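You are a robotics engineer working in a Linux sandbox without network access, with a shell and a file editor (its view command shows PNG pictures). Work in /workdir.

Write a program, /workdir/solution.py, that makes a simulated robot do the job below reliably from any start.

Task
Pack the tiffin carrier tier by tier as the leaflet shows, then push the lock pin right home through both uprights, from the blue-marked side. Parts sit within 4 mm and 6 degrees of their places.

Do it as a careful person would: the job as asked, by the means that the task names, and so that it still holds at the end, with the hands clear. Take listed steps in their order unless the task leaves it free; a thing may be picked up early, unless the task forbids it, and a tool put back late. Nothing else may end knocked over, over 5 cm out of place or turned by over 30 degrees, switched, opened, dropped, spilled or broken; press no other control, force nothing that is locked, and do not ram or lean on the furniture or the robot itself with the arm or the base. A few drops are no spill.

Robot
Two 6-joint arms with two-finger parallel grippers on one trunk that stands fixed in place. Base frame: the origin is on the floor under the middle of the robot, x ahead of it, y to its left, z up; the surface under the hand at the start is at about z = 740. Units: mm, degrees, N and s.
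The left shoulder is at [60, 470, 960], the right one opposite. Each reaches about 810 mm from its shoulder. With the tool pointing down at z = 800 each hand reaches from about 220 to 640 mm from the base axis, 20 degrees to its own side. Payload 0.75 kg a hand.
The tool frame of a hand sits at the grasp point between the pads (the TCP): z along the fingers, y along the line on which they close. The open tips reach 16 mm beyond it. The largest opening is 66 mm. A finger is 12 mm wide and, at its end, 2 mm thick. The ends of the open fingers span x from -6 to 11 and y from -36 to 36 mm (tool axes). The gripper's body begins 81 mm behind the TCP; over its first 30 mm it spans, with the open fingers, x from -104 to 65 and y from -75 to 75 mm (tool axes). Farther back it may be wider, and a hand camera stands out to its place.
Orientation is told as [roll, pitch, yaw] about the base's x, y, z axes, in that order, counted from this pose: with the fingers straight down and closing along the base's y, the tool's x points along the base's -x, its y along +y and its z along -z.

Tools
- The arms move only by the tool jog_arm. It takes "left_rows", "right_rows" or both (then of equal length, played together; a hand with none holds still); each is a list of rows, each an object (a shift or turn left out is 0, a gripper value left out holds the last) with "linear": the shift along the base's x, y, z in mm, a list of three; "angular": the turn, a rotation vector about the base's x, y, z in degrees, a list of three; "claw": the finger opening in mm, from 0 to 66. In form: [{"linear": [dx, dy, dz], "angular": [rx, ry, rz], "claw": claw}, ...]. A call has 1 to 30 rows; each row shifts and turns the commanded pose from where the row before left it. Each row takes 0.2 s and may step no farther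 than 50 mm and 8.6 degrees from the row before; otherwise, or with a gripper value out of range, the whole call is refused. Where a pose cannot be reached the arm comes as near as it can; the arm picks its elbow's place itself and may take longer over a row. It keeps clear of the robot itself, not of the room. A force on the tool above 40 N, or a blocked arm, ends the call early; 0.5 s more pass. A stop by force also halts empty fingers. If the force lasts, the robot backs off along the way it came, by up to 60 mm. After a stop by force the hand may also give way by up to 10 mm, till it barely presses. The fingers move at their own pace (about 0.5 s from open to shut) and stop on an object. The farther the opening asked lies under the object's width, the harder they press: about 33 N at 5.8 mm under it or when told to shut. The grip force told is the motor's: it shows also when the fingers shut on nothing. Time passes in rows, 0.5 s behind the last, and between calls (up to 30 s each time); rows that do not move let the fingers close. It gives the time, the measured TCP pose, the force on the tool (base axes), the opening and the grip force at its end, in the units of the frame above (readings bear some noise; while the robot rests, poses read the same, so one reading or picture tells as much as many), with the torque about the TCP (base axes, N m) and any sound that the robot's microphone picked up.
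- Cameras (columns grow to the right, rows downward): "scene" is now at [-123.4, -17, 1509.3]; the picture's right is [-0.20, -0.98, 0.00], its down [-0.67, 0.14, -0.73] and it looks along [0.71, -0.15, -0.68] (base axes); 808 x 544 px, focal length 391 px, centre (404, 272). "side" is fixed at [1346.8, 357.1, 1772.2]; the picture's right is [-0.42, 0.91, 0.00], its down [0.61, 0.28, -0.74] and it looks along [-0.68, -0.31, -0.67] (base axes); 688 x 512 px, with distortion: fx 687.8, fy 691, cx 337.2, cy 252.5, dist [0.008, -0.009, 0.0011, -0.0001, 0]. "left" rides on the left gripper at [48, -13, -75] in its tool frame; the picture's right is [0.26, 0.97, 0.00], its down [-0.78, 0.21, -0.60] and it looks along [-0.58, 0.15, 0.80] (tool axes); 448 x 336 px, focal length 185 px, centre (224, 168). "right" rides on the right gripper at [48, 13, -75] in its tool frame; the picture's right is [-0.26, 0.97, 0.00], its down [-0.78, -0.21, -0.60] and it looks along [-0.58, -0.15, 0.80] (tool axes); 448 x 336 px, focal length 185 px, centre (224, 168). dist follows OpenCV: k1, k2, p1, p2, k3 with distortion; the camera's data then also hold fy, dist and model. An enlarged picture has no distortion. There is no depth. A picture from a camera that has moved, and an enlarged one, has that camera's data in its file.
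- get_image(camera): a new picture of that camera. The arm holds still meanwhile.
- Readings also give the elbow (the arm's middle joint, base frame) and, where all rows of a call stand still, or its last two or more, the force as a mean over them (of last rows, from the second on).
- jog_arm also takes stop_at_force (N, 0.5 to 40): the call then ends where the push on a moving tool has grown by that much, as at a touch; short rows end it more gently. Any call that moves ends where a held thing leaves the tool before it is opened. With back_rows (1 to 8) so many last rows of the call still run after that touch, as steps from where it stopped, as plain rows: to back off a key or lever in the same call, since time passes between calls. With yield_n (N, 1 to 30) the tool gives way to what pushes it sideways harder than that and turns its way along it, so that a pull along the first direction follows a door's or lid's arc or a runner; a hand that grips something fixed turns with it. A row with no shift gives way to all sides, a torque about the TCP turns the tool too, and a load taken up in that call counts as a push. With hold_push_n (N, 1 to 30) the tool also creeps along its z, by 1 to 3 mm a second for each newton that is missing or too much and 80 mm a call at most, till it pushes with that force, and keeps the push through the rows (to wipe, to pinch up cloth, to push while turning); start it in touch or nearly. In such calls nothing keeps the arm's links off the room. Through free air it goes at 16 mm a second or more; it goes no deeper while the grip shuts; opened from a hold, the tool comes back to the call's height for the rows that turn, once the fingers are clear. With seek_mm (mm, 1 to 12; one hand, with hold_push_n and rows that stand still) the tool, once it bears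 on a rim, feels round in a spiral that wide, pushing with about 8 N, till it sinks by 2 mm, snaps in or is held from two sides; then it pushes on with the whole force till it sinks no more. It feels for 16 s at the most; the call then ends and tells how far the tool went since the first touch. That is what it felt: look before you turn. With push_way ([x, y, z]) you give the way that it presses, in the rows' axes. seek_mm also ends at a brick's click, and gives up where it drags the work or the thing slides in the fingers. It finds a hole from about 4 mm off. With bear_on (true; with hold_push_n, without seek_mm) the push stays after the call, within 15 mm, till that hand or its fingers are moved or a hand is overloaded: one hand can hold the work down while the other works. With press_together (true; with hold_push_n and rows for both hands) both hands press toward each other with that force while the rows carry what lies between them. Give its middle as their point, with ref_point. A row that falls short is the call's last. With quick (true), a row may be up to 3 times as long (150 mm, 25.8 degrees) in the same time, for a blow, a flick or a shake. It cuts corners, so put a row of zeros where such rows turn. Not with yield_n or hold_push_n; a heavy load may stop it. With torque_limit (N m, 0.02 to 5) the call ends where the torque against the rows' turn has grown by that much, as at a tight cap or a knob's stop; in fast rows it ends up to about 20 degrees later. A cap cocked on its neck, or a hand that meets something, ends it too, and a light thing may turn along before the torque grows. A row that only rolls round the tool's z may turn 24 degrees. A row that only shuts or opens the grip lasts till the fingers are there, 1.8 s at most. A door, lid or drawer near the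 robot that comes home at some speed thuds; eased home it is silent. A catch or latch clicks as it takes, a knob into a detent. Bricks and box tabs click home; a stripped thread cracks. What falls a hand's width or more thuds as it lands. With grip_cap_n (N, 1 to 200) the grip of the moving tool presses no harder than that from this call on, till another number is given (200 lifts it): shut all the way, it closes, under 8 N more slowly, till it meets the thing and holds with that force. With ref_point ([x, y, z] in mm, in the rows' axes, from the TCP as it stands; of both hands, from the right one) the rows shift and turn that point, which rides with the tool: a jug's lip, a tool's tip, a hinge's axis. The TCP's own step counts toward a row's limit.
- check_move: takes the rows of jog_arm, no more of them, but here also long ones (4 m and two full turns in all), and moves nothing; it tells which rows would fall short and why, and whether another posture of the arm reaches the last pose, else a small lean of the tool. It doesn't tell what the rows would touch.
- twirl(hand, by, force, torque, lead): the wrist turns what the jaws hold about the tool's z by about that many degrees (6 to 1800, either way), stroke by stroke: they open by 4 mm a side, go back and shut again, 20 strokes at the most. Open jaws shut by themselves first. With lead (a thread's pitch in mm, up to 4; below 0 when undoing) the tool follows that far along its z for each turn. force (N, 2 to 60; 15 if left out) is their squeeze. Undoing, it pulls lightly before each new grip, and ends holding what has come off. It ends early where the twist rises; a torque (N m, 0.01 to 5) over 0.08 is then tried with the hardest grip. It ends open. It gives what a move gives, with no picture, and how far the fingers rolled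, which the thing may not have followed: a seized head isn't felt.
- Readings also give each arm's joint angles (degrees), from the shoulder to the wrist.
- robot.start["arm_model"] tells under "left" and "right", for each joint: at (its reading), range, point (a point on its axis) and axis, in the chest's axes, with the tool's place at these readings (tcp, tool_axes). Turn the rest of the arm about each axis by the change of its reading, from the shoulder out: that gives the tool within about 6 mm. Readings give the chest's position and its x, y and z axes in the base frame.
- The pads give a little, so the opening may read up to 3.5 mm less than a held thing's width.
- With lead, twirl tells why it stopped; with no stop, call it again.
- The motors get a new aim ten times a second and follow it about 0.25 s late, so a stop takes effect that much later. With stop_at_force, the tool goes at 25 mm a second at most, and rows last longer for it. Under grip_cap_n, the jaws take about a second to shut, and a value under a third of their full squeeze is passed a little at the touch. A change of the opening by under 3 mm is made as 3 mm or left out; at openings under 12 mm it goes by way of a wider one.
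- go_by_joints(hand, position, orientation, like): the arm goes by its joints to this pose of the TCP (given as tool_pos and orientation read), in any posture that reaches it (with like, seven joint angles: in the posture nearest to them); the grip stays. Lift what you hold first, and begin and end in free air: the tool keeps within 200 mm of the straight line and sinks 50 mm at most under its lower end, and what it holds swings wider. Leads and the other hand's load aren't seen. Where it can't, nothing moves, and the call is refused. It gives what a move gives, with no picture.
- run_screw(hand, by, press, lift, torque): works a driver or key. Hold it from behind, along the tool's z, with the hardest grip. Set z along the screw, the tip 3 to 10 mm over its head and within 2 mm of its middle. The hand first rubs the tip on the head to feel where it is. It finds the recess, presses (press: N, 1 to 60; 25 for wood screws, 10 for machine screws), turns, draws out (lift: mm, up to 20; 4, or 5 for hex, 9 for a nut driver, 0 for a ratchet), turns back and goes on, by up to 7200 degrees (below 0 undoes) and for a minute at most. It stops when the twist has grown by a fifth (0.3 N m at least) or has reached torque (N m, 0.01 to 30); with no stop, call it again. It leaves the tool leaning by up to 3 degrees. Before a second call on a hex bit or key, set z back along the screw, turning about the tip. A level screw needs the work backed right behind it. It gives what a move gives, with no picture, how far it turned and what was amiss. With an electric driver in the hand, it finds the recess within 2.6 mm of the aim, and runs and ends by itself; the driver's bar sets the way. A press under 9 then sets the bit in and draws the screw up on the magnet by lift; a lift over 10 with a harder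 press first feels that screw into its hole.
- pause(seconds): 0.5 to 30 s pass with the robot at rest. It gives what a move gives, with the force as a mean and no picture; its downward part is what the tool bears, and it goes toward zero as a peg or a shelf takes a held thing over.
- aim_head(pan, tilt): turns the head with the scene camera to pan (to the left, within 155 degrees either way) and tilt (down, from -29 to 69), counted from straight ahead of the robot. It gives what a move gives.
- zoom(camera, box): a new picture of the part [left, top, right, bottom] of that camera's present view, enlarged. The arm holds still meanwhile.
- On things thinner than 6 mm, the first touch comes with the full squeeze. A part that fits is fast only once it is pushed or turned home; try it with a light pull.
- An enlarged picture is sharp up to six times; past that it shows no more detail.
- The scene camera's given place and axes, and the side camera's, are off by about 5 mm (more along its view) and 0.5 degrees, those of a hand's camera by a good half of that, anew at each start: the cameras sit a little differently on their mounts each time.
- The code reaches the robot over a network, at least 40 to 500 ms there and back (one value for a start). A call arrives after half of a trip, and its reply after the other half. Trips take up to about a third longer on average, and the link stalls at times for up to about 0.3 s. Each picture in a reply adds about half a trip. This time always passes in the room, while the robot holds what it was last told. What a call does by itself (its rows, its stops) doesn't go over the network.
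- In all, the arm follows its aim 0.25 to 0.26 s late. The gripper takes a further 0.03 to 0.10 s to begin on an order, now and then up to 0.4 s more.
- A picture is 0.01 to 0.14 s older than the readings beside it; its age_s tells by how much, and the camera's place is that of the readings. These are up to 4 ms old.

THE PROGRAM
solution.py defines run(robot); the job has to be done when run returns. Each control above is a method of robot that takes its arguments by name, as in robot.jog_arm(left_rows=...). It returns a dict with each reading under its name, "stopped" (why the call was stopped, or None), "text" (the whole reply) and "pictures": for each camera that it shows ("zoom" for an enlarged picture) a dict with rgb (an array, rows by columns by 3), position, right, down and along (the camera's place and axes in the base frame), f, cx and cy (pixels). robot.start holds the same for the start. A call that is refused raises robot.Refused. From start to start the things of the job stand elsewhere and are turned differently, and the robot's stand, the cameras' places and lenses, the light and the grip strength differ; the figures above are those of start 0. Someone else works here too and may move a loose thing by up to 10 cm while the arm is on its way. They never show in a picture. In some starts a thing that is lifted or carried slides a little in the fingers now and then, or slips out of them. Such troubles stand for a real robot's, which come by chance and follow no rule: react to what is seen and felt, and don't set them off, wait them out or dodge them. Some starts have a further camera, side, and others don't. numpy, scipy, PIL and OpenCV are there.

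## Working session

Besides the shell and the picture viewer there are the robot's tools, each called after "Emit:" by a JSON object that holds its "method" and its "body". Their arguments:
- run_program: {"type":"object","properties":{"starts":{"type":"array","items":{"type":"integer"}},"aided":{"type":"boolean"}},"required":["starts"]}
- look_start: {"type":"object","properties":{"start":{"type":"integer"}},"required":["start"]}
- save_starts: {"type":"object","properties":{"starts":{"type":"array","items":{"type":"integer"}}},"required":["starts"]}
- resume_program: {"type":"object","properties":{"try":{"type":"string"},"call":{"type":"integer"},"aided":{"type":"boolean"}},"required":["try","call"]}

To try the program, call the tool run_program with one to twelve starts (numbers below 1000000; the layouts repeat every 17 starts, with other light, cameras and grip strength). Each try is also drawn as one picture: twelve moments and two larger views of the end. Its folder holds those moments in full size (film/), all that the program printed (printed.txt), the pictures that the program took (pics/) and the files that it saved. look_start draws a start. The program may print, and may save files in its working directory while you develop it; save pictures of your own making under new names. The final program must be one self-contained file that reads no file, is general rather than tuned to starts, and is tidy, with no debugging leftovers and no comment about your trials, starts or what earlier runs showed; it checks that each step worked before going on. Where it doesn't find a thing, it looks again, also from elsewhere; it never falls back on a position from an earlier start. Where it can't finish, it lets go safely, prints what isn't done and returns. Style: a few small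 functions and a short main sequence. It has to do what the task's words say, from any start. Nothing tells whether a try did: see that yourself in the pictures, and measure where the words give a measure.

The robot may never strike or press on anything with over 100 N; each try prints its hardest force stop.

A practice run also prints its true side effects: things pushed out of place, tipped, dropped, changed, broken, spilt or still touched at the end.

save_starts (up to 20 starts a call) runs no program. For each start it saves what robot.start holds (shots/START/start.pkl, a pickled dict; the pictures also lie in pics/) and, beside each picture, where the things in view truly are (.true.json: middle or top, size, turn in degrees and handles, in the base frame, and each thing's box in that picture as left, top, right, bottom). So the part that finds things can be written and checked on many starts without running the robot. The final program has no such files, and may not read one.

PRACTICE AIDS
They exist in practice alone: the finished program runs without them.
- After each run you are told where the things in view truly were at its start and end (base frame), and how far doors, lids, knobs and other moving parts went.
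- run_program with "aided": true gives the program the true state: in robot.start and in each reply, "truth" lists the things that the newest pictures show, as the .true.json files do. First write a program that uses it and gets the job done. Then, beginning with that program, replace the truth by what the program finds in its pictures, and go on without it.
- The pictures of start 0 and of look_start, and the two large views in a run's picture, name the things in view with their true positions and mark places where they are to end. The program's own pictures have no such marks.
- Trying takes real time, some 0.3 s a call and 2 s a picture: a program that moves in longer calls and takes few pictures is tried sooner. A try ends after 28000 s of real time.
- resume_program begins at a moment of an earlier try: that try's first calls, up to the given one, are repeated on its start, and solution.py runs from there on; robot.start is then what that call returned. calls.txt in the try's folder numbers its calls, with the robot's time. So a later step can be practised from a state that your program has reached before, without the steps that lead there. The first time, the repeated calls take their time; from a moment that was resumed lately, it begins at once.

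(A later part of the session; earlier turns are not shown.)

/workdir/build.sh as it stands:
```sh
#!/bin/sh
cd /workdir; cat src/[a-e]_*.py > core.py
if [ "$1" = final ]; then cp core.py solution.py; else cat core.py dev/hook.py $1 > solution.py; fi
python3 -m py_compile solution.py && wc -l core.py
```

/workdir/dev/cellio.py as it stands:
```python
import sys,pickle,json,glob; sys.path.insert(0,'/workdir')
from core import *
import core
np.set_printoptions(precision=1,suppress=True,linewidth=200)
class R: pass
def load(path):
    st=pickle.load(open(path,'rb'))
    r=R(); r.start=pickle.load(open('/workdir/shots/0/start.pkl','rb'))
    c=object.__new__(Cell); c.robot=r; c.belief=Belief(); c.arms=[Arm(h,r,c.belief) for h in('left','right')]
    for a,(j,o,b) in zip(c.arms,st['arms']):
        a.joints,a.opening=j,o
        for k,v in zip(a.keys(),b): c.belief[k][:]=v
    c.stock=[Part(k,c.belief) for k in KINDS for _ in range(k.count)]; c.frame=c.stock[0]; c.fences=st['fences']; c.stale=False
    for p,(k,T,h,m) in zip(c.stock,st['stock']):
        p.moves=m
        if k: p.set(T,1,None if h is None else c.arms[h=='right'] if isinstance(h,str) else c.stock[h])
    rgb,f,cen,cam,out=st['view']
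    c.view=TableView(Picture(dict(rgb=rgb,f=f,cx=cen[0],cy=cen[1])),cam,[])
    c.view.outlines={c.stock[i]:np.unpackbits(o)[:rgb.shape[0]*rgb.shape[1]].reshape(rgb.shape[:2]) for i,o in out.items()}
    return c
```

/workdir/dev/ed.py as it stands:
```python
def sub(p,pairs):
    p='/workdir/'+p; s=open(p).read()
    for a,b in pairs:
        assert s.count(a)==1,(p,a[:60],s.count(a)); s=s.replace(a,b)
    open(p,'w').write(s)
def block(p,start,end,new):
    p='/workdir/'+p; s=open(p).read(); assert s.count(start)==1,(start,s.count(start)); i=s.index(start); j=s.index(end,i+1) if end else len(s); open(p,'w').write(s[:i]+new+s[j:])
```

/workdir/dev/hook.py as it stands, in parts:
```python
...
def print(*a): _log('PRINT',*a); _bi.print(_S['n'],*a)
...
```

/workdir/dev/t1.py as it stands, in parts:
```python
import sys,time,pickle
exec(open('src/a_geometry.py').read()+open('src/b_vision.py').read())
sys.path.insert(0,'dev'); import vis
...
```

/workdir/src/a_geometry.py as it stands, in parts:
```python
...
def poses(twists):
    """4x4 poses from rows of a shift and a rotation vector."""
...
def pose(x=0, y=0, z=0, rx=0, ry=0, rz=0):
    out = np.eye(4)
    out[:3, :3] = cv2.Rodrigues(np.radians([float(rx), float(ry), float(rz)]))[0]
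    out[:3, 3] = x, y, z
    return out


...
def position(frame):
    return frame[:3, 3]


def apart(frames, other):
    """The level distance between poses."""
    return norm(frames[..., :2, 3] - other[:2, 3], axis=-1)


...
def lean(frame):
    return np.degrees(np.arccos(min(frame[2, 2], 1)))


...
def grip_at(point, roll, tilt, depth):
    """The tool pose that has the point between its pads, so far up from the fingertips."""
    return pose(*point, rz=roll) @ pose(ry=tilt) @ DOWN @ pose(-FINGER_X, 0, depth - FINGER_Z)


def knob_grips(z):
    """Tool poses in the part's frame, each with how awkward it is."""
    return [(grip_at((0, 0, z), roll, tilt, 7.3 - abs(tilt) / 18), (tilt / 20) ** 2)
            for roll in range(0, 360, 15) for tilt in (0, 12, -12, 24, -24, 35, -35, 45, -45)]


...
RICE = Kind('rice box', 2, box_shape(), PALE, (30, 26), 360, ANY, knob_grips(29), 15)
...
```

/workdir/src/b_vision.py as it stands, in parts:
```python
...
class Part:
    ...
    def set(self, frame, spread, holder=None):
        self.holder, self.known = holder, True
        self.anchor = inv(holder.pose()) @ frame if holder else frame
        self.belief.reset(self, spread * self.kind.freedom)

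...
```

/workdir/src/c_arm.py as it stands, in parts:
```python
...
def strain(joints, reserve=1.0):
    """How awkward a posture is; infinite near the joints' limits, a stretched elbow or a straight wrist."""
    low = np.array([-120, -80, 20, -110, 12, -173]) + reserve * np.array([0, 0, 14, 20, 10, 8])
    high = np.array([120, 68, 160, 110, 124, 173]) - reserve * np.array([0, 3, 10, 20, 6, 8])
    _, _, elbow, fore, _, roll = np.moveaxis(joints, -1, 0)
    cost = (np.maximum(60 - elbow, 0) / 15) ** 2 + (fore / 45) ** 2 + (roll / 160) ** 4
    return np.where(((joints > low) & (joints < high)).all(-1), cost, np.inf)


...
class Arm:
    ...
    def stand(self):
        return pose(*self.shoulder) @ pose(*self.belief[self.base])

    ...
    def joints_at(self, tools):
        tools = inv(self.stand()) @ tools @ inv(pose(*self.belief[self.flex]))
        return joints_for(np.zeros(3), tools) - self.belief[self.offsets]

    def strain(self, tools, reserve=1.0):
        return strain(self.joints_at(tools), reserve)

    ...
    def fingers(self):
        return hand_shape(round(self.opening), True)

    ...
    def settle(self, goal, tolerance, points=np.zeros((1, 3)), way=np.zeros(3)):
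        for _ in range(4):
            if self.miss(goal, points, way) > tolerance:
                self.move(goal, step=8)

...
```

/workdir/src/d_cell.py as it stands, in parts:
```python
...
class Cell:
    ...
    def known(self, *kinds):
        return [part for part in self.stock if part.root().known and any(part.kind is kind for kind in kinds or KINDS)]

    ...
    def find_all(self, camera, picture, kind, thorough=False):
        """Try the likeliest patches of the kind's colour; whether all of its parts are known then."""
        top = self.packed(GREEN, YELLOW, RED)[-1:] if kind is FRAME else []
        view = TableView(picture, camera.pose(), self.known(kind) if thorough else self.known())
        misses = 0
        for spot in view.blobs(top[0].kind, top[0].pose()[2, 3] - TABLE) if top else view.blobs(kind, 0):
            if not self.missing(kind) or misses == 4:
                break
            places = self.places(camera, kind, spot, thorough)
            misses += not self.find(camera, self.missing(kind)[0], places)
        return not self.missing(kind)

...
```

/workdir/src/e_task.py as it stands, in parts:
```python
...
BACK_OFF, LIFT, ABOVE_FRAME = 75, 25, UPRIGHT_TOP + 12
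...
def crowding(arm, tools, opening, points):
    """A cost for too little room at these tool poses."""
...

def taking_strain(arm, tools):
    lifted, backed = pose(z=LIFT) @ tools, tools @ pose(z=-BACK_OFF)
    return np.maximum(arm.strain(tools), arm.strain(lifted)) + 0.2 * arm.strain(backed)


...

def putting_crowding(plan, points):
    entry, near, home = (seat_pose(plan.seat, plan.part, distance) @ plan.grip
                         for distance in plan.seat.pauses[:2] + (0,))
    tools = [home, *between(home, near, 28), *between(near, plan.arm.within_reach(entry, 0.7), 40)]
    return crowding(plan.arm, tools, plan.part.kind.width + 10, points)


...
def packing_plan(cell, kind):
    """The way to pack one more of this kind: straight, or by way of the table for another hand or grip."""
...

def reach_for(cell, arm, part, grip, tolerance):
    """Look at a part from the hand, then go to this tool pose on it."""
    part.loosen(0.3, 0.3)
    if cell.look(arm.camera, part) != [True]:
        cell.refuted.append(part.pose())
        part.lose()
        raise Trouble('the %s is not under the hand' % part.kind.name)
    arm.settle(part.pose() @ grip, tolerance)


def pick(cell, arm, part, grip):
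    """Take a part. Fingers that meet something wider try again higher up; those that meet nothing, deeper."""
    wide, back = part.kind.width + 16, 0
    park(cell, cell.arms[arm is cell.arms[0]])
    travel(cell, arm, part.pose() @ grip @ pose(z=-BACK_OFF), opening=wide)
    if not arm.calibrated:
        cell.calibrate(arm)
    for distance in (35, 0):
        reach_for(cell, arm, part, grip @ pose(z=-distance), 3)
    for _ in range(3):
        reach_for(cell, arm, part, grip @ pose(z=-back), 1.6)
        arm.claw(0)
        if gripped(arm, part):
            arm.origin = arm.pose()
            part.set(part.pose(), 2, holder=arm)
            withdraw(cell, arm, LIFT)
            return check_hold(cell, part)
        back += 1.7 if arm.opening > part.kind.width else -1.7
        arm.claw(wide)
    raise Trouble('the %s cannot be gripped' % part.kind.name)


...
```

```bash
cd /workdir && python3 - <<'EOF'
import sys; sys.path.insert(0,'dev')
from ed import *
block('src/e_task.py',"def taking_strain","def putting_crowding",'''def backed_off(tools, distance):
    """Tool poses drawn back so far, midway between straight up and along the fingers."""
    way = (0, 0, 1) - tools[..., :3, 2]
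    return poses(np.concatenate([distance * way / norm(way, axis=-1, keepdims=True), 0 * way], -1)) @ tools


def taking_strain(arm, tools):
    """The strain of taking a part with these tool poses; the edge of the arm's range is the last resort."""
    def total(reserve):
        at, lifted, backed = (arm.strain(stage, reserve)
                              for stage in (tools, pose(z=LIFT) @ tools, backed_off(tools, BACK_OFF)))
        return np.maximum(at, lifted) + 0.2 * backed

    return np.minimum(total(1), total(0.3) + 6)


def taking_crowding(plan, points):
    tools = [backed_off(plan.part.pose() @ plan.grip, distance) for distance in (0, 30, BACK_OFF)]
    return crowding(plan.arm, tools + [pose(z=70) @ tools[-1]], plan.part.kind.width + 16, points)


''')
sub('src/e_task.py',[("def reach_for(cell, arm, part, grip, tolerance):\n    \"\"\"Look at a part from the hand, then go to this tool pose on it.\"\"\"","def reach_for(cell, arm, part, grip, distance, tolerance):\n    \"\"\"Look at a part from the hand, then go to that distance from the grip on it.\"\"\""),
("    arm.settle(part.pose() @ grip, tolerance)","    arm.settle(backed_off(part.pose() @ grip, distance), tolerance)"),
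("part.pose() @ grip @ pose(z=-BACK_OFF), opening","backed_off(part.pose() @ grip, BACK_OFF), opening"),
("grip @ pose(z=-distance), 3)","grip, distance, 3)"),
("grip @ pose(z=-back), 1.6)","grip, back, 1.6)"),
])
sub('src/a_geometry.py',[("""    return [(grip_at((0, 0, z), roll, tilt, 7.3 - abs(tilt) / 18), (tilt / 20) ** 2)
            for roll in range(0, 360, 15) for tilt in (0, 12, -12, 24, -24, 35, -35, 45, -45)]
""","""    return [(grip_at((0, 0, z), roll, tilt, 7.3 - abs(tilt) / 18), (tilt / 20) ** 2)
            for roll in range(0, 360, 15) for tilt in (0, 12, -12, 24, -24, 35, -35, 42, -42, 47, -47, -51)]
""")])
sub('src/c_arm.py',[("high = np.array([120, 68, 160","high = np.array([120, 69, 160"),("np.array([0, 3, 10, 20, 6, 8])","np.array([0, 4, 10, 20, 6, 8])")])
EOF
./build.sh; cat > /tmp/k.py <<'EOF'
import sys,time; sys.path.insert(0,'/workdir/dev')
from cellio import *
c=load('runs/022_start37/cell0224.pkl')
p=[p for p in c.known(RICE) if not p.holder][0]
for x,y,h in ((612,6,90),(612,6,82),(612,6,0),(620,6,90),(626,6,90),(632,6,90),(630,-50,85),(650,-50,85),(660,-50,85),(670,-50,85)):
    p.set(pose(x,y,741,rz=h),1); t=time.time(); pl=packing_plan(c,RICE)
    print(x,y,h,'dist %.0f'%min(apart(p.pose(),a.stand()) for a in c.arms),pl and ('%.1f'%pl.cost,pl.arm.hand,round(180-lean(pl.grip)),position(pl.seat.place),pl.arm.joints_at(p.pose()@pl.grip).round(),pl.arm.joints_at(pl.seat.place@pl.grip).round()),'%.0fs'%(time.time()-t))
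EOF
python3 /tmp/k.py
```

```text
1621 core.py
612 6 90 dist 726 ('16.8', 'right', 51, array([ 322., -510.,  740.]), array([ 40.,  67.,  46.,  11.,  19., -18.]), array([ 12.,  39., 109., -30.,  82., 163.])) 2s
612 6 82 dist 726 ('16.9', 'right', 51, array([ 322., -510.,  740.]), array([ 42.,  67.,  46., -17.,  19.,  16.]), array([ 12.,  39., 109., -30.,  82., 163.])) 3s
612 6 0 dist 726 ('17.1', 'right', 51, array([ 610., -510.,  740.]), array([ 40.,  67.,  46.,  11.,  19., -18.]), array([ -20.,   61.,   59.,   49.,   78., -116.])) 3s
620 6 90 dist 732 ('22.9', 'left', 47, array([442., 594., 740.]), array([-40.,  67.,  43.,  -6.,  24.,  11.]), array([ 36.,  41.,  99., -41.,  71., 137.])) 3s
626 6 90 dist 737 ('23.7', 'left', 51, array([442., 570., 740.]), array([-40.,  67.,  46., -13.,  18.,  17.]), array([ 32.,  46.,  91., -35.,  81., 141.])) 3s
632 6 90 dist 741 None 2s
630 -50 85 dist 717 ('8.5', 'right', 42, array([ 574., -534.,  740.]), array([36., 65., 46.,  2., 30., -9.]), array([ -20.,   60.,   56.,   35.,   86., -122.])) 2s
650 -50 85 dist 733 ('16.1', 'right', 47, array([ 322., -510.,  740.]), array([ 35.,  67.,  43.,   7.,  26., -14.]), array([ 11.,  36., 111., -30.,  78., 163.])) 3s
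660 -50 85 dist 741 None 3s
670 -50 85 dist 749 None 3s
```

```bash
cd /workdir && sed -i 's/or misses == 4:/or misses == 6:/' src/d_cell.py && ./build.sh && python3 dev/blobb.py | awk '{print $1,$(NF-3)}' | awk '$2>0' | tr '\n' ';'
```

```text
1621 core.py
017_start8 1;019_start8 1;022_start35 1;022_start41 5;022_start43 1;
```

Emit:
{"method": "run_program", "body": {"starts": [35,37,41,55,56,57,61,63,64,65,66], "aided": true}}

```text
start 35: the program ran to its end; ended at 974 s after 477 calls; force stops 0; side effects: none; picture: runs/023_start35/film.png
truly, at the start (base frame, mm): tiffin frame middle [535.0, 14.0, 829.0], turned -37.0 degrees; green tier middle [461.0, 228.0, 773.0], turned 48.0 degrees; rice box middle [667.0, -165.0, 766.0], turned 72.0 degrees; rice box middle [675.0, -396.0, 764.0], turned -34.0 degrees; yellow tier middle [455.0, 373.0, 773.0], turned -42.0 degrees; chutney pot middle [525.0, -484.0, 757.0], turned -173.0 degrees; chutney pot middle [477.0, -234.0, 766.0], turned -90.0 degrees; chutney pot middle [477.0, -306.0, 766.0], turned -90.0 degrees; chutney pot middle [677.0, -289.0, 763.0], turned 92.0 degrees; red tier middle [600.0, 380.0, 773.0], turned 48.0 degrees; curry box middle [554.0, -201.0, 766.0], turned -90.0 degrees; curry box middle [554.0, -339.0, 766.0], turned -90.0 degrees; tiffin lid middle [607.0, 234.0, 762.0], turned -87.0 degrees; lock pin middle [413.0, -272.0, 761.0], turned 91.0 degrees; pot board middle [525.0, -270.0, 750.0], turned -90.0 degrees; tier board middle [531.0, 304.0, 744.0], turned -87.0 degrees
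truly, at the end (base frame, mm): tiffin frame middle [405.0, -40.0, 829.0], turned -91.0 degrees; green tier middle [405.0, -39.0, 768.0], turned -91.0 degrees; rice box middle [434.0, -41.0, 767.0], turned -91.0 degrees; rice box middle [375.0, -39.0, 767.0], turned 88.0 degrees; yellow tier middle [405.0, -40.0, 811.0], turned -91.0 degrees; chutney pot middle [381.0, -15.0, 810.0], turned -54.0 degrees; chutney pot middle [428.0, -18.0, 810.0], turned -62.0 degrees; chutney pot middle [429.0, -65.0, 810.0], turned 179.0 degrees; chutney pot middle [692.0, -362.0, 761.0], turned 90.0 degrees; red tier middle [600.0, 380.0, 773.0], turned 48.0 degrees; curry box middle [554.0, -201.0, 766.0], turned -90.0 degrees; curry box middle [554.0, -339.0, 766.0], turned -90.0 degrees; tiffin lid middle [607.0, 234.0, 762.0], turned -87.0 degrees; lock pin middle [413.0, -272.0, 761.0], turned 90.0 degrees
26 Looking again: the frame is not under the hand
429 Looking again: the right arm was stopped: stopped in row 12 (right hand): the held thing left the tool; the commanded pose is now the measured one
477 Giving up: a chutney pot is nowhere to be seen
477 Not packed: chutney pot, red tier, curry box, lid, lock pin

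start 37: the program ran to its end; ended at 1203 s after 648 calls; force stops 0; side effects: none; picture: runs/023_start37/film.png
truly, at the start (base frame, mm): tiffin frame middle [490.0, -77.0, 829.0], turned 11.0 degrees; green tier middle [452.0, 177.0, 773.0], turned 47.0 degrees; rice box middle [634.0, -53.0, 757.0], turned 85.0 degrees; rice box middle [655.0, -413.0, 762.0], turned -174.0 degrees; yellow tier middle [446.0, 323.0, 773.0], turned -43.0 degrees; chutney pot middle [631.0, -324.0, 762.0], turned -22.0 degrees; chutney pot middle [427.0, -284.0, 766.0], turned -90.0 degrees; chutney pot middle [440.0, -344.0, 766.0], turned -2.0 degrees; chutney pot middle [665.0, -218.0, 757.0], turned 62.0 degrees; red tier middle [592.0, 329.0, 773.0], turned 47.0 degrees; curry box middle [504.0, -251.0, 766.0], turned -90.0 degrees; curry box middle [464.0, -516.0, 757.0], turned -28.0 degrees; tiffin lid middle [598.0, 183.0, 762.0], turned -88.0 degrees; lock pin middle [363.0, -322.0, 761.0], turned 91.0 degrees; tier board middle [522.0, 253.0, 744.0], turned -88.0 degrees; pot board middle [475.0, -320.0, 750.0], turned -90.0 degrees
truly, at the end (base frame, mm): tiffin frame middle [346.0, -56.0, 829.0], turned -90.0 degrees; green tier middle [346.0, -56.0, 768.0], turned -91.0 degrees; rice box middle [317.0, -55.0, 767.0], turned 89.0 degrees; rice box middle [375.0, -57.0, 767.0], turned -91.0 degrees; yellow tier middle [347.0, -56.0, 811.0], turned -90.0 degrees; chutney pot middle [371.0, -80.0, 810.0], turned -63.0 degrees; chutney pot middle [323.0, -31.0, 810.0], turned -14.0 degrees; chutney pot middle [371.0, -33.0, 810.0], turned 29.0 degrees; chutney pot middle [322.0, -79.0, 810.0], turned -116.0 degrees; red tier middle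 [347.0, -56.0, 854.0], turned -91.0 degrees; curry box middle [377.0, -55.0, 853.0], turned -91.0 degrees; curry box middle [318.0, -56.0, 853.0], turned 89.0 degrees; tiffin lid middle [346.0, -56.0, 886.0], turned -133.0 degrees; lock pin middle [347.0, -62.0, 903.0], turned -125.0 degrees
387 Looking again: the chutney pot is not under the hand
405 Looking again: the chutney pot is not under the hand
648 The carrier is packed and locked.

start 41: the program ran to its end; ended at 1280 s after 630 calls; force stops 0; side effects: none; picture: runs/023_start41/film.png
truly, at the start (base frame, mm): tiffin frame middle [547.0, -54.0, 829.0], turned 81.0 degrees; green tier middle [402.0, 187.0, 773.0], turned 45.0 degrees; rice box middle [632.0, -288.0, 764.0], turned -4.0 degrees; rice box middle [597.0, -379.0, 766.0], turned -25.0 degrees; yellow tier middle [402.0, 333.0, 773.0], turned -45.0 degrees; chutney pot middle [602.0, -176.0, 764.0], turned -120.0 degrees; chutney pot middle [427.0, -284.0, 766.0], turned -90.0 degrees; chutney pot middle [471.0, -351.0, 766.0], turned -155.0 degrees; chutney pot middle [377.0, -503.0, 757.0], turned 81.0 degrees; red tier middle [548.0, 333.0, 773.0], turned 45.0 degrees; curry box middle [504.0, -251.0, 766.0], turned -90.0 degrees; curry box middle [493.0, -502.0, 762.0], turned -87.0 degrees; tiffin lid middle [548.0, 187.0, 762.0], turned -90.0 degrees; lock pin middle [363.0, -322.0, 761.0], turned 87.0 degrees; tier board middle [475.0, 260.0, 744.0], turned -90.0 degrees; pot board middle [475.0, -320.0, 750.0], turned -90.0 degrees
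truly, at the end (base frame, mm): tiffin frame middle [359.0, -71.0, 829.0], turned -119.0 degrees; green tier middle [359.0, -71.0, 768.0], turned -119.0 degrees; rice box middle [333.0, -58.0, 767.0], turned 62.0 degrees; rice box middle [384.0, -85.0, 767.0], turned -119.0 degrees; yellow tier middle [359.0, -70.0, 811.0], turned -119.0 degrees; chutney pot middle [325.0, -80.0, 810.0], turned 45.0 degrees; chutney pot middle [350.0, -37.0, 810.0], turned -28.0 degrees; chutney pot middle [392.0, -62.0, 810.0], turned -153.0 degrees; chutney pot middle [368.0, -102.0, 810.0], turned -58.0 degrees; red tier middle [359.0, -71.0, 854.0], turned -119.0 degrees; curry box middle [333.0, -57.0, 853.0], turned 61.0 degrees; curry box middle [385.0, -85.0, 853.0], turned -119.0 degrees; tiffin lid middle [360.0, -71.0, 886.0], turned -118.0 degrees; lock pin middle [357.0, -76.0, 903.0], turned -93.0 degrees
132 Looking again: the right arm was stopped: stopped in row 7 (right hand): the held thing left the tool; the commanded pose is now the measured one
630 The carrier is packed and locked.

start 55: the program ran to its end; ended at 1271 s after 684 calls; force stops 0; side effects: none; picture: runs/023_start55/film.png
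truly, at the start (base frame, mm): tiffin frame middle [405.0, 74.0, 829.0], turned -103.0 degrees; green tier middle [304.0, 262.0, 772.0], turned -85.0 degrees; rice box middle [581.0, 95.0, 757.0], turned 94.0 degrees; rice box middle [531.0, -347.0, 761.0], turned -123.0 degrees; yellow tier middle [352.0, 483.0, 773.0], turned -45.0 degrees; chutney pot middle [283.0, 15.0, 757.0], turned -102.0 degrees; chutney pot middle [367.0, -111.0, 766.0], turned -137.0 degrees; chutney pot middle [399.0, -209.0, 766.0], turned 36.0 degrees; chutney pot middle [666.0, -265.0, 757.0], turned 12.0 degrees; red tier middle [498.0, 483.0, 773.0], turned 45.0 degrees; curry box middle [454.0, -101.0, 766.0], turned -90.0 degrees; curry box middle [370.0, -391.0, 757.0], turned -166.0 degrees; tiffin lid middle [498.0, 337.0, 762.0], turned -90.0 degrees; lock pin middle [313.0, -172.0, 761.0], turned 92.0 degrees; pot board middle [425.0, -170.0, 750.0], turned -90.0 degrees; tier board middle [425.0, 410.0, 744.0], turned -90.0 degrees
truly, at the end (base frame, mm): tiffin frame middle [300.0, 47.0, 829.0], turned -104.0 degrees; green tier middle [301.0, 48.0, 768.0], turned -103.0 degrees; rice box middle [330.0, 40.0, 767.0], turned -103.0 degrees; rice box middle [272.0, 55.0, 767.0], turned 77.0 degrees; yellow tier middle [301.0, 47.0, 811.0], turned -103.0 degrees; chutney pot middle [319.0, 18.0, 810.0], turned -116.0 degrees; chutney pot middle [330.0, 65.0, 810.0], turned -135.0 degrees; chutney pot middle [282.0, 75.0, 810.0], turned 112.0 degrees; chutney pot middle [273.0, 30.0, 810.0], turned -17.0 degrees; red tier middle [300.0, 47.0, 854.0], turned -103.0 degrees; curry box middle [328.0, 41.0, 853.0], turned -102.0 degrees; curry box middle [271.0, 53.0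, 853.0], turned 77.0 degrees; tiffin lid middle [301.0, 46.0, 886.0], turned -133.0 degrees; lock pin middle [299.0, 42.0, 903.0], turned -49.0 degrees
684 The carrier is packed and locked.

start 56: the program ran to its end; ended at 1321 s after 701 calls; force stops 0; side effects: none; picture: runs/023_start56/film.png
truly, at the start (base frame, mm): tiffin frame middle [457.0, 74.0, 829.0], turned -19.0 degrees; green tier middle [360.0, 295.0, 773.0], turned 42.0 degrees; rice box middle [623.0, 105.0, 757.0], turned -74.0 degrees; rice box middle [689.0, -343.0, 757.0], turned 141.0 degrees; yellow tier middle [368.0, 440.0, 773.0], turned -48.0 degrees; chutney pot middle [316.0, -75.0, 757.0], turned -37.0 degrees; chutney pot middle [435.0, -169.0, 766.0], turned -88.0 degrees; chutney pot middle [437.0, -241.0, 766.0], turned -88.0 degrees; chutney pot middle [490.0, -448.0, 757.0], turned 171.0 degrees; red tier middle [514.0, 432.0, 773.0], turned 42.0 degrees; curry box middle [512.0, -133.0, 766.0], turned -89.0 degrees; curry box middle [528.0, -328.0, 766.0], turned 66.0 degrees; tiffin lid middle [506.0, 286.0, 762.0], turned -93.0 degrees; lock pin middle [372.0, -208.0, 761.0], turned 94.0 degrees; tier board middle [437.0, 363.0, 744.0], turned -93.0 degrees; pot board middle [484.0, -203.0, 750.0], turned -88.0 degrees
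truly, at the end (base frame, mm): tiffin frame middle [353.0, 0.0, 829.0], turned -119.0 degrees; green tier middle [354.0, 0.0, 768.0], turned -119.0 degrees; rice box middle [329.0, 14.0, 767.0], turned 61.0 degrees; rice box middle [378.0, -13.0, 767.0], turned -119.0 degrees; yellow tier middle [353.0, 0.0, 811.0], turned -119.0 degrees; chutney pot middle [321.0, -9.0, 810.0], turned 173.0 degrees; chutney pot middle [362.0, -32.0, 810.0], turned 152.0 degrees; chutney pot middle [385.0, 10.0, 810.0], turned -88.0 degrees; chutney pot middle [344.0, 33.0, 810.0], turned -99.0 degrees; red tier middle [353.0, 0.0, 854.0], turned -119.0 degrees; curry box middle [379.0, -14.0, 853.0], turned -118.0 degrees; curry box middle [328.0, 13.0, 853.0], turned 61.0 degrees; tiffin lid middle [354.0, 0.0, 886.0], turned -123.0 degrees; lock pin middle [350.0, -5.0, 903.0], turned -150.0 degrees
701 The carrier is packed and locked.

start 57: the program ran to its end; ended at 1205 s after 683 calls; force stops 0; side effects: none; picture: runs/023_start57/film.png
truly, at the start (base frame, mm): tiffin frame middle [512.0, 31.0, 829.0], turned 62.0 degrees; green tier middle [347.0, 286.0, 773.0], turned 42.0 degrees; rice box middle [534.0, -151.0, 766.0], turned -90.0 degrees; rice box middle [636.0, -326.0, 757.0], turned 0.0 degrees; yellow tier middle [355.0, 432.0, 773.0], turned -48.0 degrees; chutney pot middle [346.0, -70.0, 762.0], turned 166.0 degrees; chutney pot middle [377.0, -184.0, 766.0], turned -90.0 degrees; chutney pot middle [377.0, -256.0, 766.0], turned -90.0 degrees; chutney pot middle [403.0, -426.0, 757.0], turned 97.0 degrees; red tier middle [501.0, 423.0, 773.0], turned 42.0 degrees; curry box middle [454.0, -151.0, 766.0], turned -90.0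 degrees; curry box middle [508.0, -393.0, 763.0], turned 84.0 degrees; tiffin lid middle [542.0, 215.0, 762.0], turned -107.0 degrees; lock pin middle [313.0, -222.0, 761.0], turned 93.0 degrees; pot board middle [425.0, -220.0, 750.0], turned -90.0 degrees; tier board middle [424.0, 354.0, 744.0], turned -93.0 degrees
truly, at the end (base frame, mm): tiffin frame middle [305.0, 26.0, 829.0], turned -104.0 degrees; green tier middle [305.0, 27.0, 768.0], turned -104.0 degrees; rice box middle [278.0, 33.0, 767.0], turned 77.0 degrees; rice box middle [334.0, 20.0, 767.0], turned -104.0 degrees; yellow tier middle [306.0, 27.0, 811.0], turned -104.0 degrees; chutney pot middle [276.0, 9.0, 810.0], turned -93.0 degrees; chutney pot middle [290.0, 55.0, 810.0], turned -29.0 degrees; chutney pot middle [335.0, 43.0, 810.0], turned -70.0 degrees; chutney pot middle [324.0, -3.0, 810.0], turned -19.0 degrees; red tier middle [306.0, 26.0, 854.0], turned -104.0 degrees; curry box middle [335.0, 18.0, 853.0], turned -104.0 degrees; curry box middle [278.0, 34.0, 853.0], turned 75.0 degrees; tiffin lid middle [307.0, 26.0, 886.0], turned -136.0 degrees; lock pin middle [304.0, 21.0, 903.0], turned -174.0 degrees
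150 Looking again: the rice box is not seated
497 Looking again: the right arm was stopped: stopped in row 5 (right hand): the held thing left the tool; the commanded pose is now the measured one
589 Looking again: the left arm was stopped: stopped in row 5 (left hand): the held thing left the tool; the commanded pose is now the measured one
683 The carrier is packed and locked.

start 61: the program ran to its end; ended at 1502 s after 779 calls; force stops 0; side effects: none; picture: runs/023_start61/film.png
truly, at the start (base frame, mm): tiffin frame middle [560.0, -58.0, 829.0], turned 146.0 degrees; green tier middle [376.0, 166.0, 773.0], turned 169.0 degrees; rice box middle [370.0, -151.0, 757.0], turned 177.0 degrees; rice box middle [645.0, -438.0, 762.0], turned -51.0 degrees; yellow tier middle [349.0, 342.0, 773.0], turned 89.0 degrees; chutney pot middle [363.0, 8.0, 757.0], turned -20.0 degrees; chutney pot middle [417.0, -306.0, 766.0], turned 178.0 degrees; chutney pot middle [495.0, -369.0, 766.0], turned 1.0 degrees; chutney pot middle [344.0, -498.0, 757.0], turned 127.0 degrees; red tier middle [554.0, 330.0, 773.0], turned 40.0 degrees; curry box middle [504.0, -251.0, 766.0], turned -90.0 degrees; curry box middle [512.0, -494.0, 762.0], turned 96.0 degrees; tiffin lid middle [540.0, 185.0, 762.0], turned -95.0 degrees; lock pin middle [363.0, -322.0, 761.0], turned 91.0 degrees; tier board middle [475.0, 265.0, 744.0], turned -95.0 degrees; pot board middle [475.0, -320.0, 750.0], turned -90.0 degrees
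truly, at the end (base frame, mm): tiffin frame middle [361.0, -31.0, 829.0], turned -121.0 degrees; green tier middle [362.0, -30.0, 768.0], turned 59.0 degrees; rice box middle [336.0, -16.0, 767.0], turned 60.0 degrees; rice box middle [387.0, -45.0, 767.0], turned -121.0 degrees; yellow tier middle [360.0, -31.0, 811.0], turned 59.0 degrees; chutney pot middle [368.0, -64.0, 810.0], turned 159.0 degrees; chutney pot middle [353.0, 2.0, 810.0], turned -122.0 degrees; chutney pot middle [394.0, -23.0, 810.0], turned 15.0 degrees; chutney pot middle [327.0, -39.0, 810.0], turned -70.0 degrees; red tier middle [360.0, -31.0, 854.0], turned -121.0 degrees; curry box middle [336.0, -17.0, 853.0], turned 59.0 degrees; curry box middle [386.0, -46.0, 853.0], turned -121.0 degrees; tiffin lid middle [361.0, -31.0, 886.0], turned -126.0 degrees; lock pin middle [358.0, -36.0, 903.0], turned -66.0 degrees
287 Looking again: the rice box is not under the hand
512 Looking again: the chutney pot is not seated
779 The carrier is packed and locked.

start 63: the program ran to its end; ended at 1226 s after 713 calls; force stops 0; side effects: none; picture: runs/023_start63/film.png
truly, at the start (base frame, mm): tiffin frame middle [552.0, 115.0, 829.0], turned 178.0 degrees; green tier middle [388.0, 299.0, 773.0], turned -100.0 degrees; rice box middle [417.0, -23.0, 765.0], turned 93.0 degrees; rice box middle [637.0, -304.0, 763.0], turned -22.0 degrees; yellow tier middle [397.0, 548.0, 773.0], turned -86.0 degrees; chutney pot middle [419.0, 120.0, 757.0], turned -89.0 degrees; chutney pot middle [427.0, -134.0, 766.0], turned -90.0 degrees; chutney pot middle [427.0, -206.0, 766.0], turned -90.0 degrees; chutney pot middle [453.0, -389.0, 757.0], turned 29.0 degrees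; red tier middle [589.0, 478.0, 773.0], turned 41.0 degrees; curry box middle [504.0, -101.0, 766.0], turned -90.0 degrees; curry box middle [504.0, -239.0, 766.0], turned -90.0 degrees; tiffin lid middle [578.0, 332.0, 762.0], turned -94.0 degrees; lock pin middle [363.0, -172.0, 761.0], turned 95.0 degrees; pot board middle [475.0, -170.0, 750.0], turned -90.0 degrees; tier board middle [511.0, 411.0, 744.0], turned -94.0 degrees
truly, at the end (base frame, mm): tiffin frame middle [346.0, 42.0, 829.0], turned -120.0 degrees; green tier middle [348.0, 42.0, 768.0], turned -120.0 degrees; rice box middle [322.0, 57.0, 767.0], turned 60.0 degrees; rice box middle [374.0, 27.0, 767.0], turned -120.0 degrees; yellow tier middle [347.0, 42.0, 811.0], turned 60.0 degrees; chutney pot middle [355.0, 10.0, 810.0], turned -13.0 degrees; chutney pot middle [379.0, 51.0, 810.0], turned -104.0 degrees; chutney pot middle [315.0, 33.0, 810.0], turned 90.0 degrees; chutney pot middle [337.0, 74.0, 810.0], turned 105.0 degrees; red tier middle [347.0, 41.0, 854.0], turned -120.0 degrees; curry box middle [321.0, 57.0, 853.0], turned 60.0 degrees; curry box middle [374.0, 26.0, 853.0], turned -121.0 degrees; tiffin lid middle [347.0, 42.0, 886.0], turned -154.0 degrees; lock pin middle [343.0, 37.0, 903.0], turned -143.0 degrees
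713 The carrier is packed and locked.

start 64: the program ran to its end; ended at 1173 s after 677 calls; force stops 0; side effects: none; picture: runs/023_start64/film.png
truly, at the start (base frame, mm): tiffin frame middle [461.0, 28.0, 829.0], turned -63.0 degrees; green tier middle [352.0, 237.0, 773.0], turned 45.0 degrees; rice box middle [566.0, -240.0, 766.0], turned -160.0 degrees; rice box middle [589.0, -359.0, 764.0], turned 176.0 degrees; yellow tier middle [352.0, 383.0, 773.0], turned -45.0 degrees; chutney pot middle [245.0, -249.0, 757.0], turned -11.0 degrees; chutney pot middle [377.0, -234.0, 766.0], turned -90.0 degrees; chutney pot middle [394.0, -312.0, 766.0], turned -180.0 degrees; chutney pot middle [332.0, -140.0, 766.0], turned -22.0 degrees; red tier middle [498.0, 383.0, 773.0], turned 45.0 degrees; curry box middle [454.0, -201.0, 766.0], turned -90.0 degrees; curry box middle [454.0, -339.0, 766.0], turned -90.0 degrees; tiffin lid middle [498.0, 237.0, 762.0], turned -90.0 degrees; lock pin middle [313.0, -272.0, 761.0], turned 92.0 degrees; pot board middle [425.0, -270.0, 750.0], turned -90.0 degrees; tier board middle [425.0, 310.0, 744.0], turned -90.0 degrees
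truly, at the end (base frame, mm): tiffin frame middle [322.0, -19.0, 829.0], turned -104.0 degrees; green tier middle [323.0, -18.0, 768.0], turned -104.0 degrees; rice box middle [351.0, -26.0, 767.0], turned -104.0 degrees; rice box middle [295.0, -11.0, 767.0], turned 76.0 degrees; yellow tier middle [322.0, -19.0, 811.0], turned -104.0 degrees; chutney pot middle [294.0, -38.0, 810.0], turned -24.0 degrees; chutney pot middle [353.0, -3.0, 810.0], turned -78.0 degrees; chutney pot middle [305.0, 11.0, 810.0], turned -106.0 degrees; chutney pot middle [341.0, -48.0, 810.0], turned -156.0 degrees; red tier middle [323.0, -19.0, 854.0], turned -104.0 degrees; curry box middle [295.0, -12.0, 853.0], turned 76.0 degrees; curry box middle [352.0, -26.0, 853.0], turned -104.0 degrees; tiffin lid middle [322.0, -20.0, 886.0], turned -135.0 degrees; lock pin middle [321.0, -25.0, 903.0], turned -133.0 degrees
154 Looking again: the right arm was stopped: stopped in row 11 (right hand): the held thing left the tool; the commanded pose is now the measured one
318 Looking again: the chutney pot is not under the hand
383 Looking again: the right arm was stopped: stopped in row 5 (right hand): the held thing left the tool; the commanded pose is now the measured one
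677 The carrier is packed and locked.

start 65: the program ran to its end; ended at 1815 s after 804 calls; force stops 0; side effects: none; picture: runs/023_start65/film.png
truly, at the start (base frame, mm): tiffin frame middle [540.0, 52.0, 829.0], turned 91.0 degrees; green tier middle [399.0, 305.0, 773.0], turned 39.0 degrees; rice box middle [596.0, -146.0, 766.0], turned -90.0 degrees; rice box middle [597.0, -284.0, 766.0], turned -89.0 degrees; yellow tier middle [415.0, 450.0, 773.0], turned -51.0 degrees; chutney pot middle [328.0, 121.0, 757.0], turned -121.0 degrees; chutney pot middle [439.0, -180.0, 766.0], turned -89.0 degrees; chutney pot middle [439.0, -252.0, 766.0], turned -89.0 degrees; chutney pot middle [685.0, -284.0, 757.0], turned -174.0 degrees; red tier middle [560.0, 434.0, 773.0], turned 39.0 degrees; curry box middle [516.0, -147.0, 766.0], turned -89.0 degrees; curry box middle [392.0, -425.0, 757.0], turned -146.0 degrees; tiffin lid middle [544.0, 289.0, 762.0], turned -96.0 degrees; lock pin middle [375.0, -219.0, 761.0], turned 93.0 degrees; pot board middle [487.0, -216.0, 750.0], turned -89.0 degrees
truly, at the end (base frame, mm): tiffin frame middle [368.0, -8.0, 829.0], turned -112.0 degrees; green tier middle [369.0, -9.0, 768.0], turned -111.0 degrees; rice box middle [396.0, -20.0, 767.0], turned -112.0 degrees; rice box middle [342.0, 2.0, 767.0], turned 68.0 degrees; yellow tier middle [369.0, -9.0, 811.0], turned -112.0 degrees; chutney pot middle [384.0, -40.0, 810.0], turned -126.0 degrees; chutney pot middle [355.0, 22.0, 810.0], turned -39.0 degrees; chutney pot middle [400.0, 5.0, 810.0], turned -80.0 degrees; chutney pot middle [338.0, -22.0, 810.0], turned 18.0 degrees; red tier middle [369.0, -9.0, 854.0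], turned -111.0 degrees; curry box middle [397.0, -19.0, 853.0], turned -111.0 degrees; curry box middle [342.0, 2.0, 853.0], turned 68.0 degrees; tiffin lid middle [369.0, -9.0, 886.0], turned -133.0 degrees; lock pin middle [366.0, -14.0, 903.0], turned -135.0 degrees
30 Looking again: the frame is not under the hand
175 Looking again: the green tier does not go home
306 Looking again: the right arm was stopped: stopped in row 7 (right hand): the held thing left the tool; the commanded pose is now the measured one
528 Looking again: the chutney pot is not seated
625 Looking again: the right arm was stopped: stopped in row 4 (right hand): the held thing left the tool; the commanded pose is now the measured one
804 The carrier is packed and locked.

start 66: the program ran to its end; ended at 1164 s after 640 calls; force stops 0; side effects: none; picture: runs/023_start66/film.png
truly, at the start (base frame, mm): tiffin frame middle [441.0, 72.0, 829.0], turned 88.0 degrees; green tier middle [333.0, 274.0, 773.0], turned 48.0 degrees; rice box middle [562.0, -82.0, 766.0], turned -173.0 degrees; rice box middle [554.0, -368.0, 765.0], turned 79.0 degrees; yellow tier middle [264.0, 469.0, 773.0], turned -83.0 degrees; chutney pot middle [357.0, -401.0, 757.0], turned 15.0 degrees; chutney pot middle [377.0, -184.0, 766.0], turned -90.0 degrees; chutney pot middle [377.0, -256.0, 766.0], turned -90.0 degrees; chutney pot middle [274.0, -350.0, 763.0], turned 86.0 degrees; red tier middle [471.0, 429.0, 773.0], turned 48.0 degrees; curry box middle [454.0, -151.0, 766.0], turned -90.0 degrees; curry box middle [454.0, -289.0, 766.0], turned -90.0 degrees; tiffin lid middle [479.0, 282.0, 762.0], turned -87.0 degrees; lock pin middle [313.0, -222.0, 761.0], turned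 93.0 degrees; pot board middle [425.0, -220.0, 750.0], turned -90.0 degrees; tier board middle [402.0, 352.0, 744.0], turned -87.0 degrees
truly, at the end (base frame, mm): tiffin frame middle [301.0, 21.0, 829.0], turned -105.0 degrees; green tier middle [301.0, 21.0, 768.0], turned -105.0 degrees; rice box middle [329.0, 13.0, 767.0], turned -105.0 degrees; rice box middle [274.0, 28.0, 767.0], turned 75.0 degrees; yellow tier middle [300.0, 21.0, 811.0], turned 75.0 degrees; chutney pot middle [317.0, -8.0, 810.0], turned -120.0 degrees; chutney pot middle [331.0, 38.0, 810.0], turned -90.0 degrees; chutney pot middle [283.0, 50.0, 810.0], turned -28.0 degrees; chutney pot middle [273.0, 4.0, 810.0], turned 83.0 degrees; red tier middle [301.0, 21.0, 854.0], turned -105.0 degrees; curry box middle [330.0, 14.0, 853.0], turned -104.0 degrees; curry box middle [273.0, 28.0, 853.0], turned 76.0 degrees; tiffin lid middle [301.0, 21.0, 886.0], turned -117.0 degrees; lock pin middle [301.0, 16.0, 903.0], turned 165.0 degrees
309 Looking again: the chutney pot is not seated
640 The carrier is packed and locked.
```

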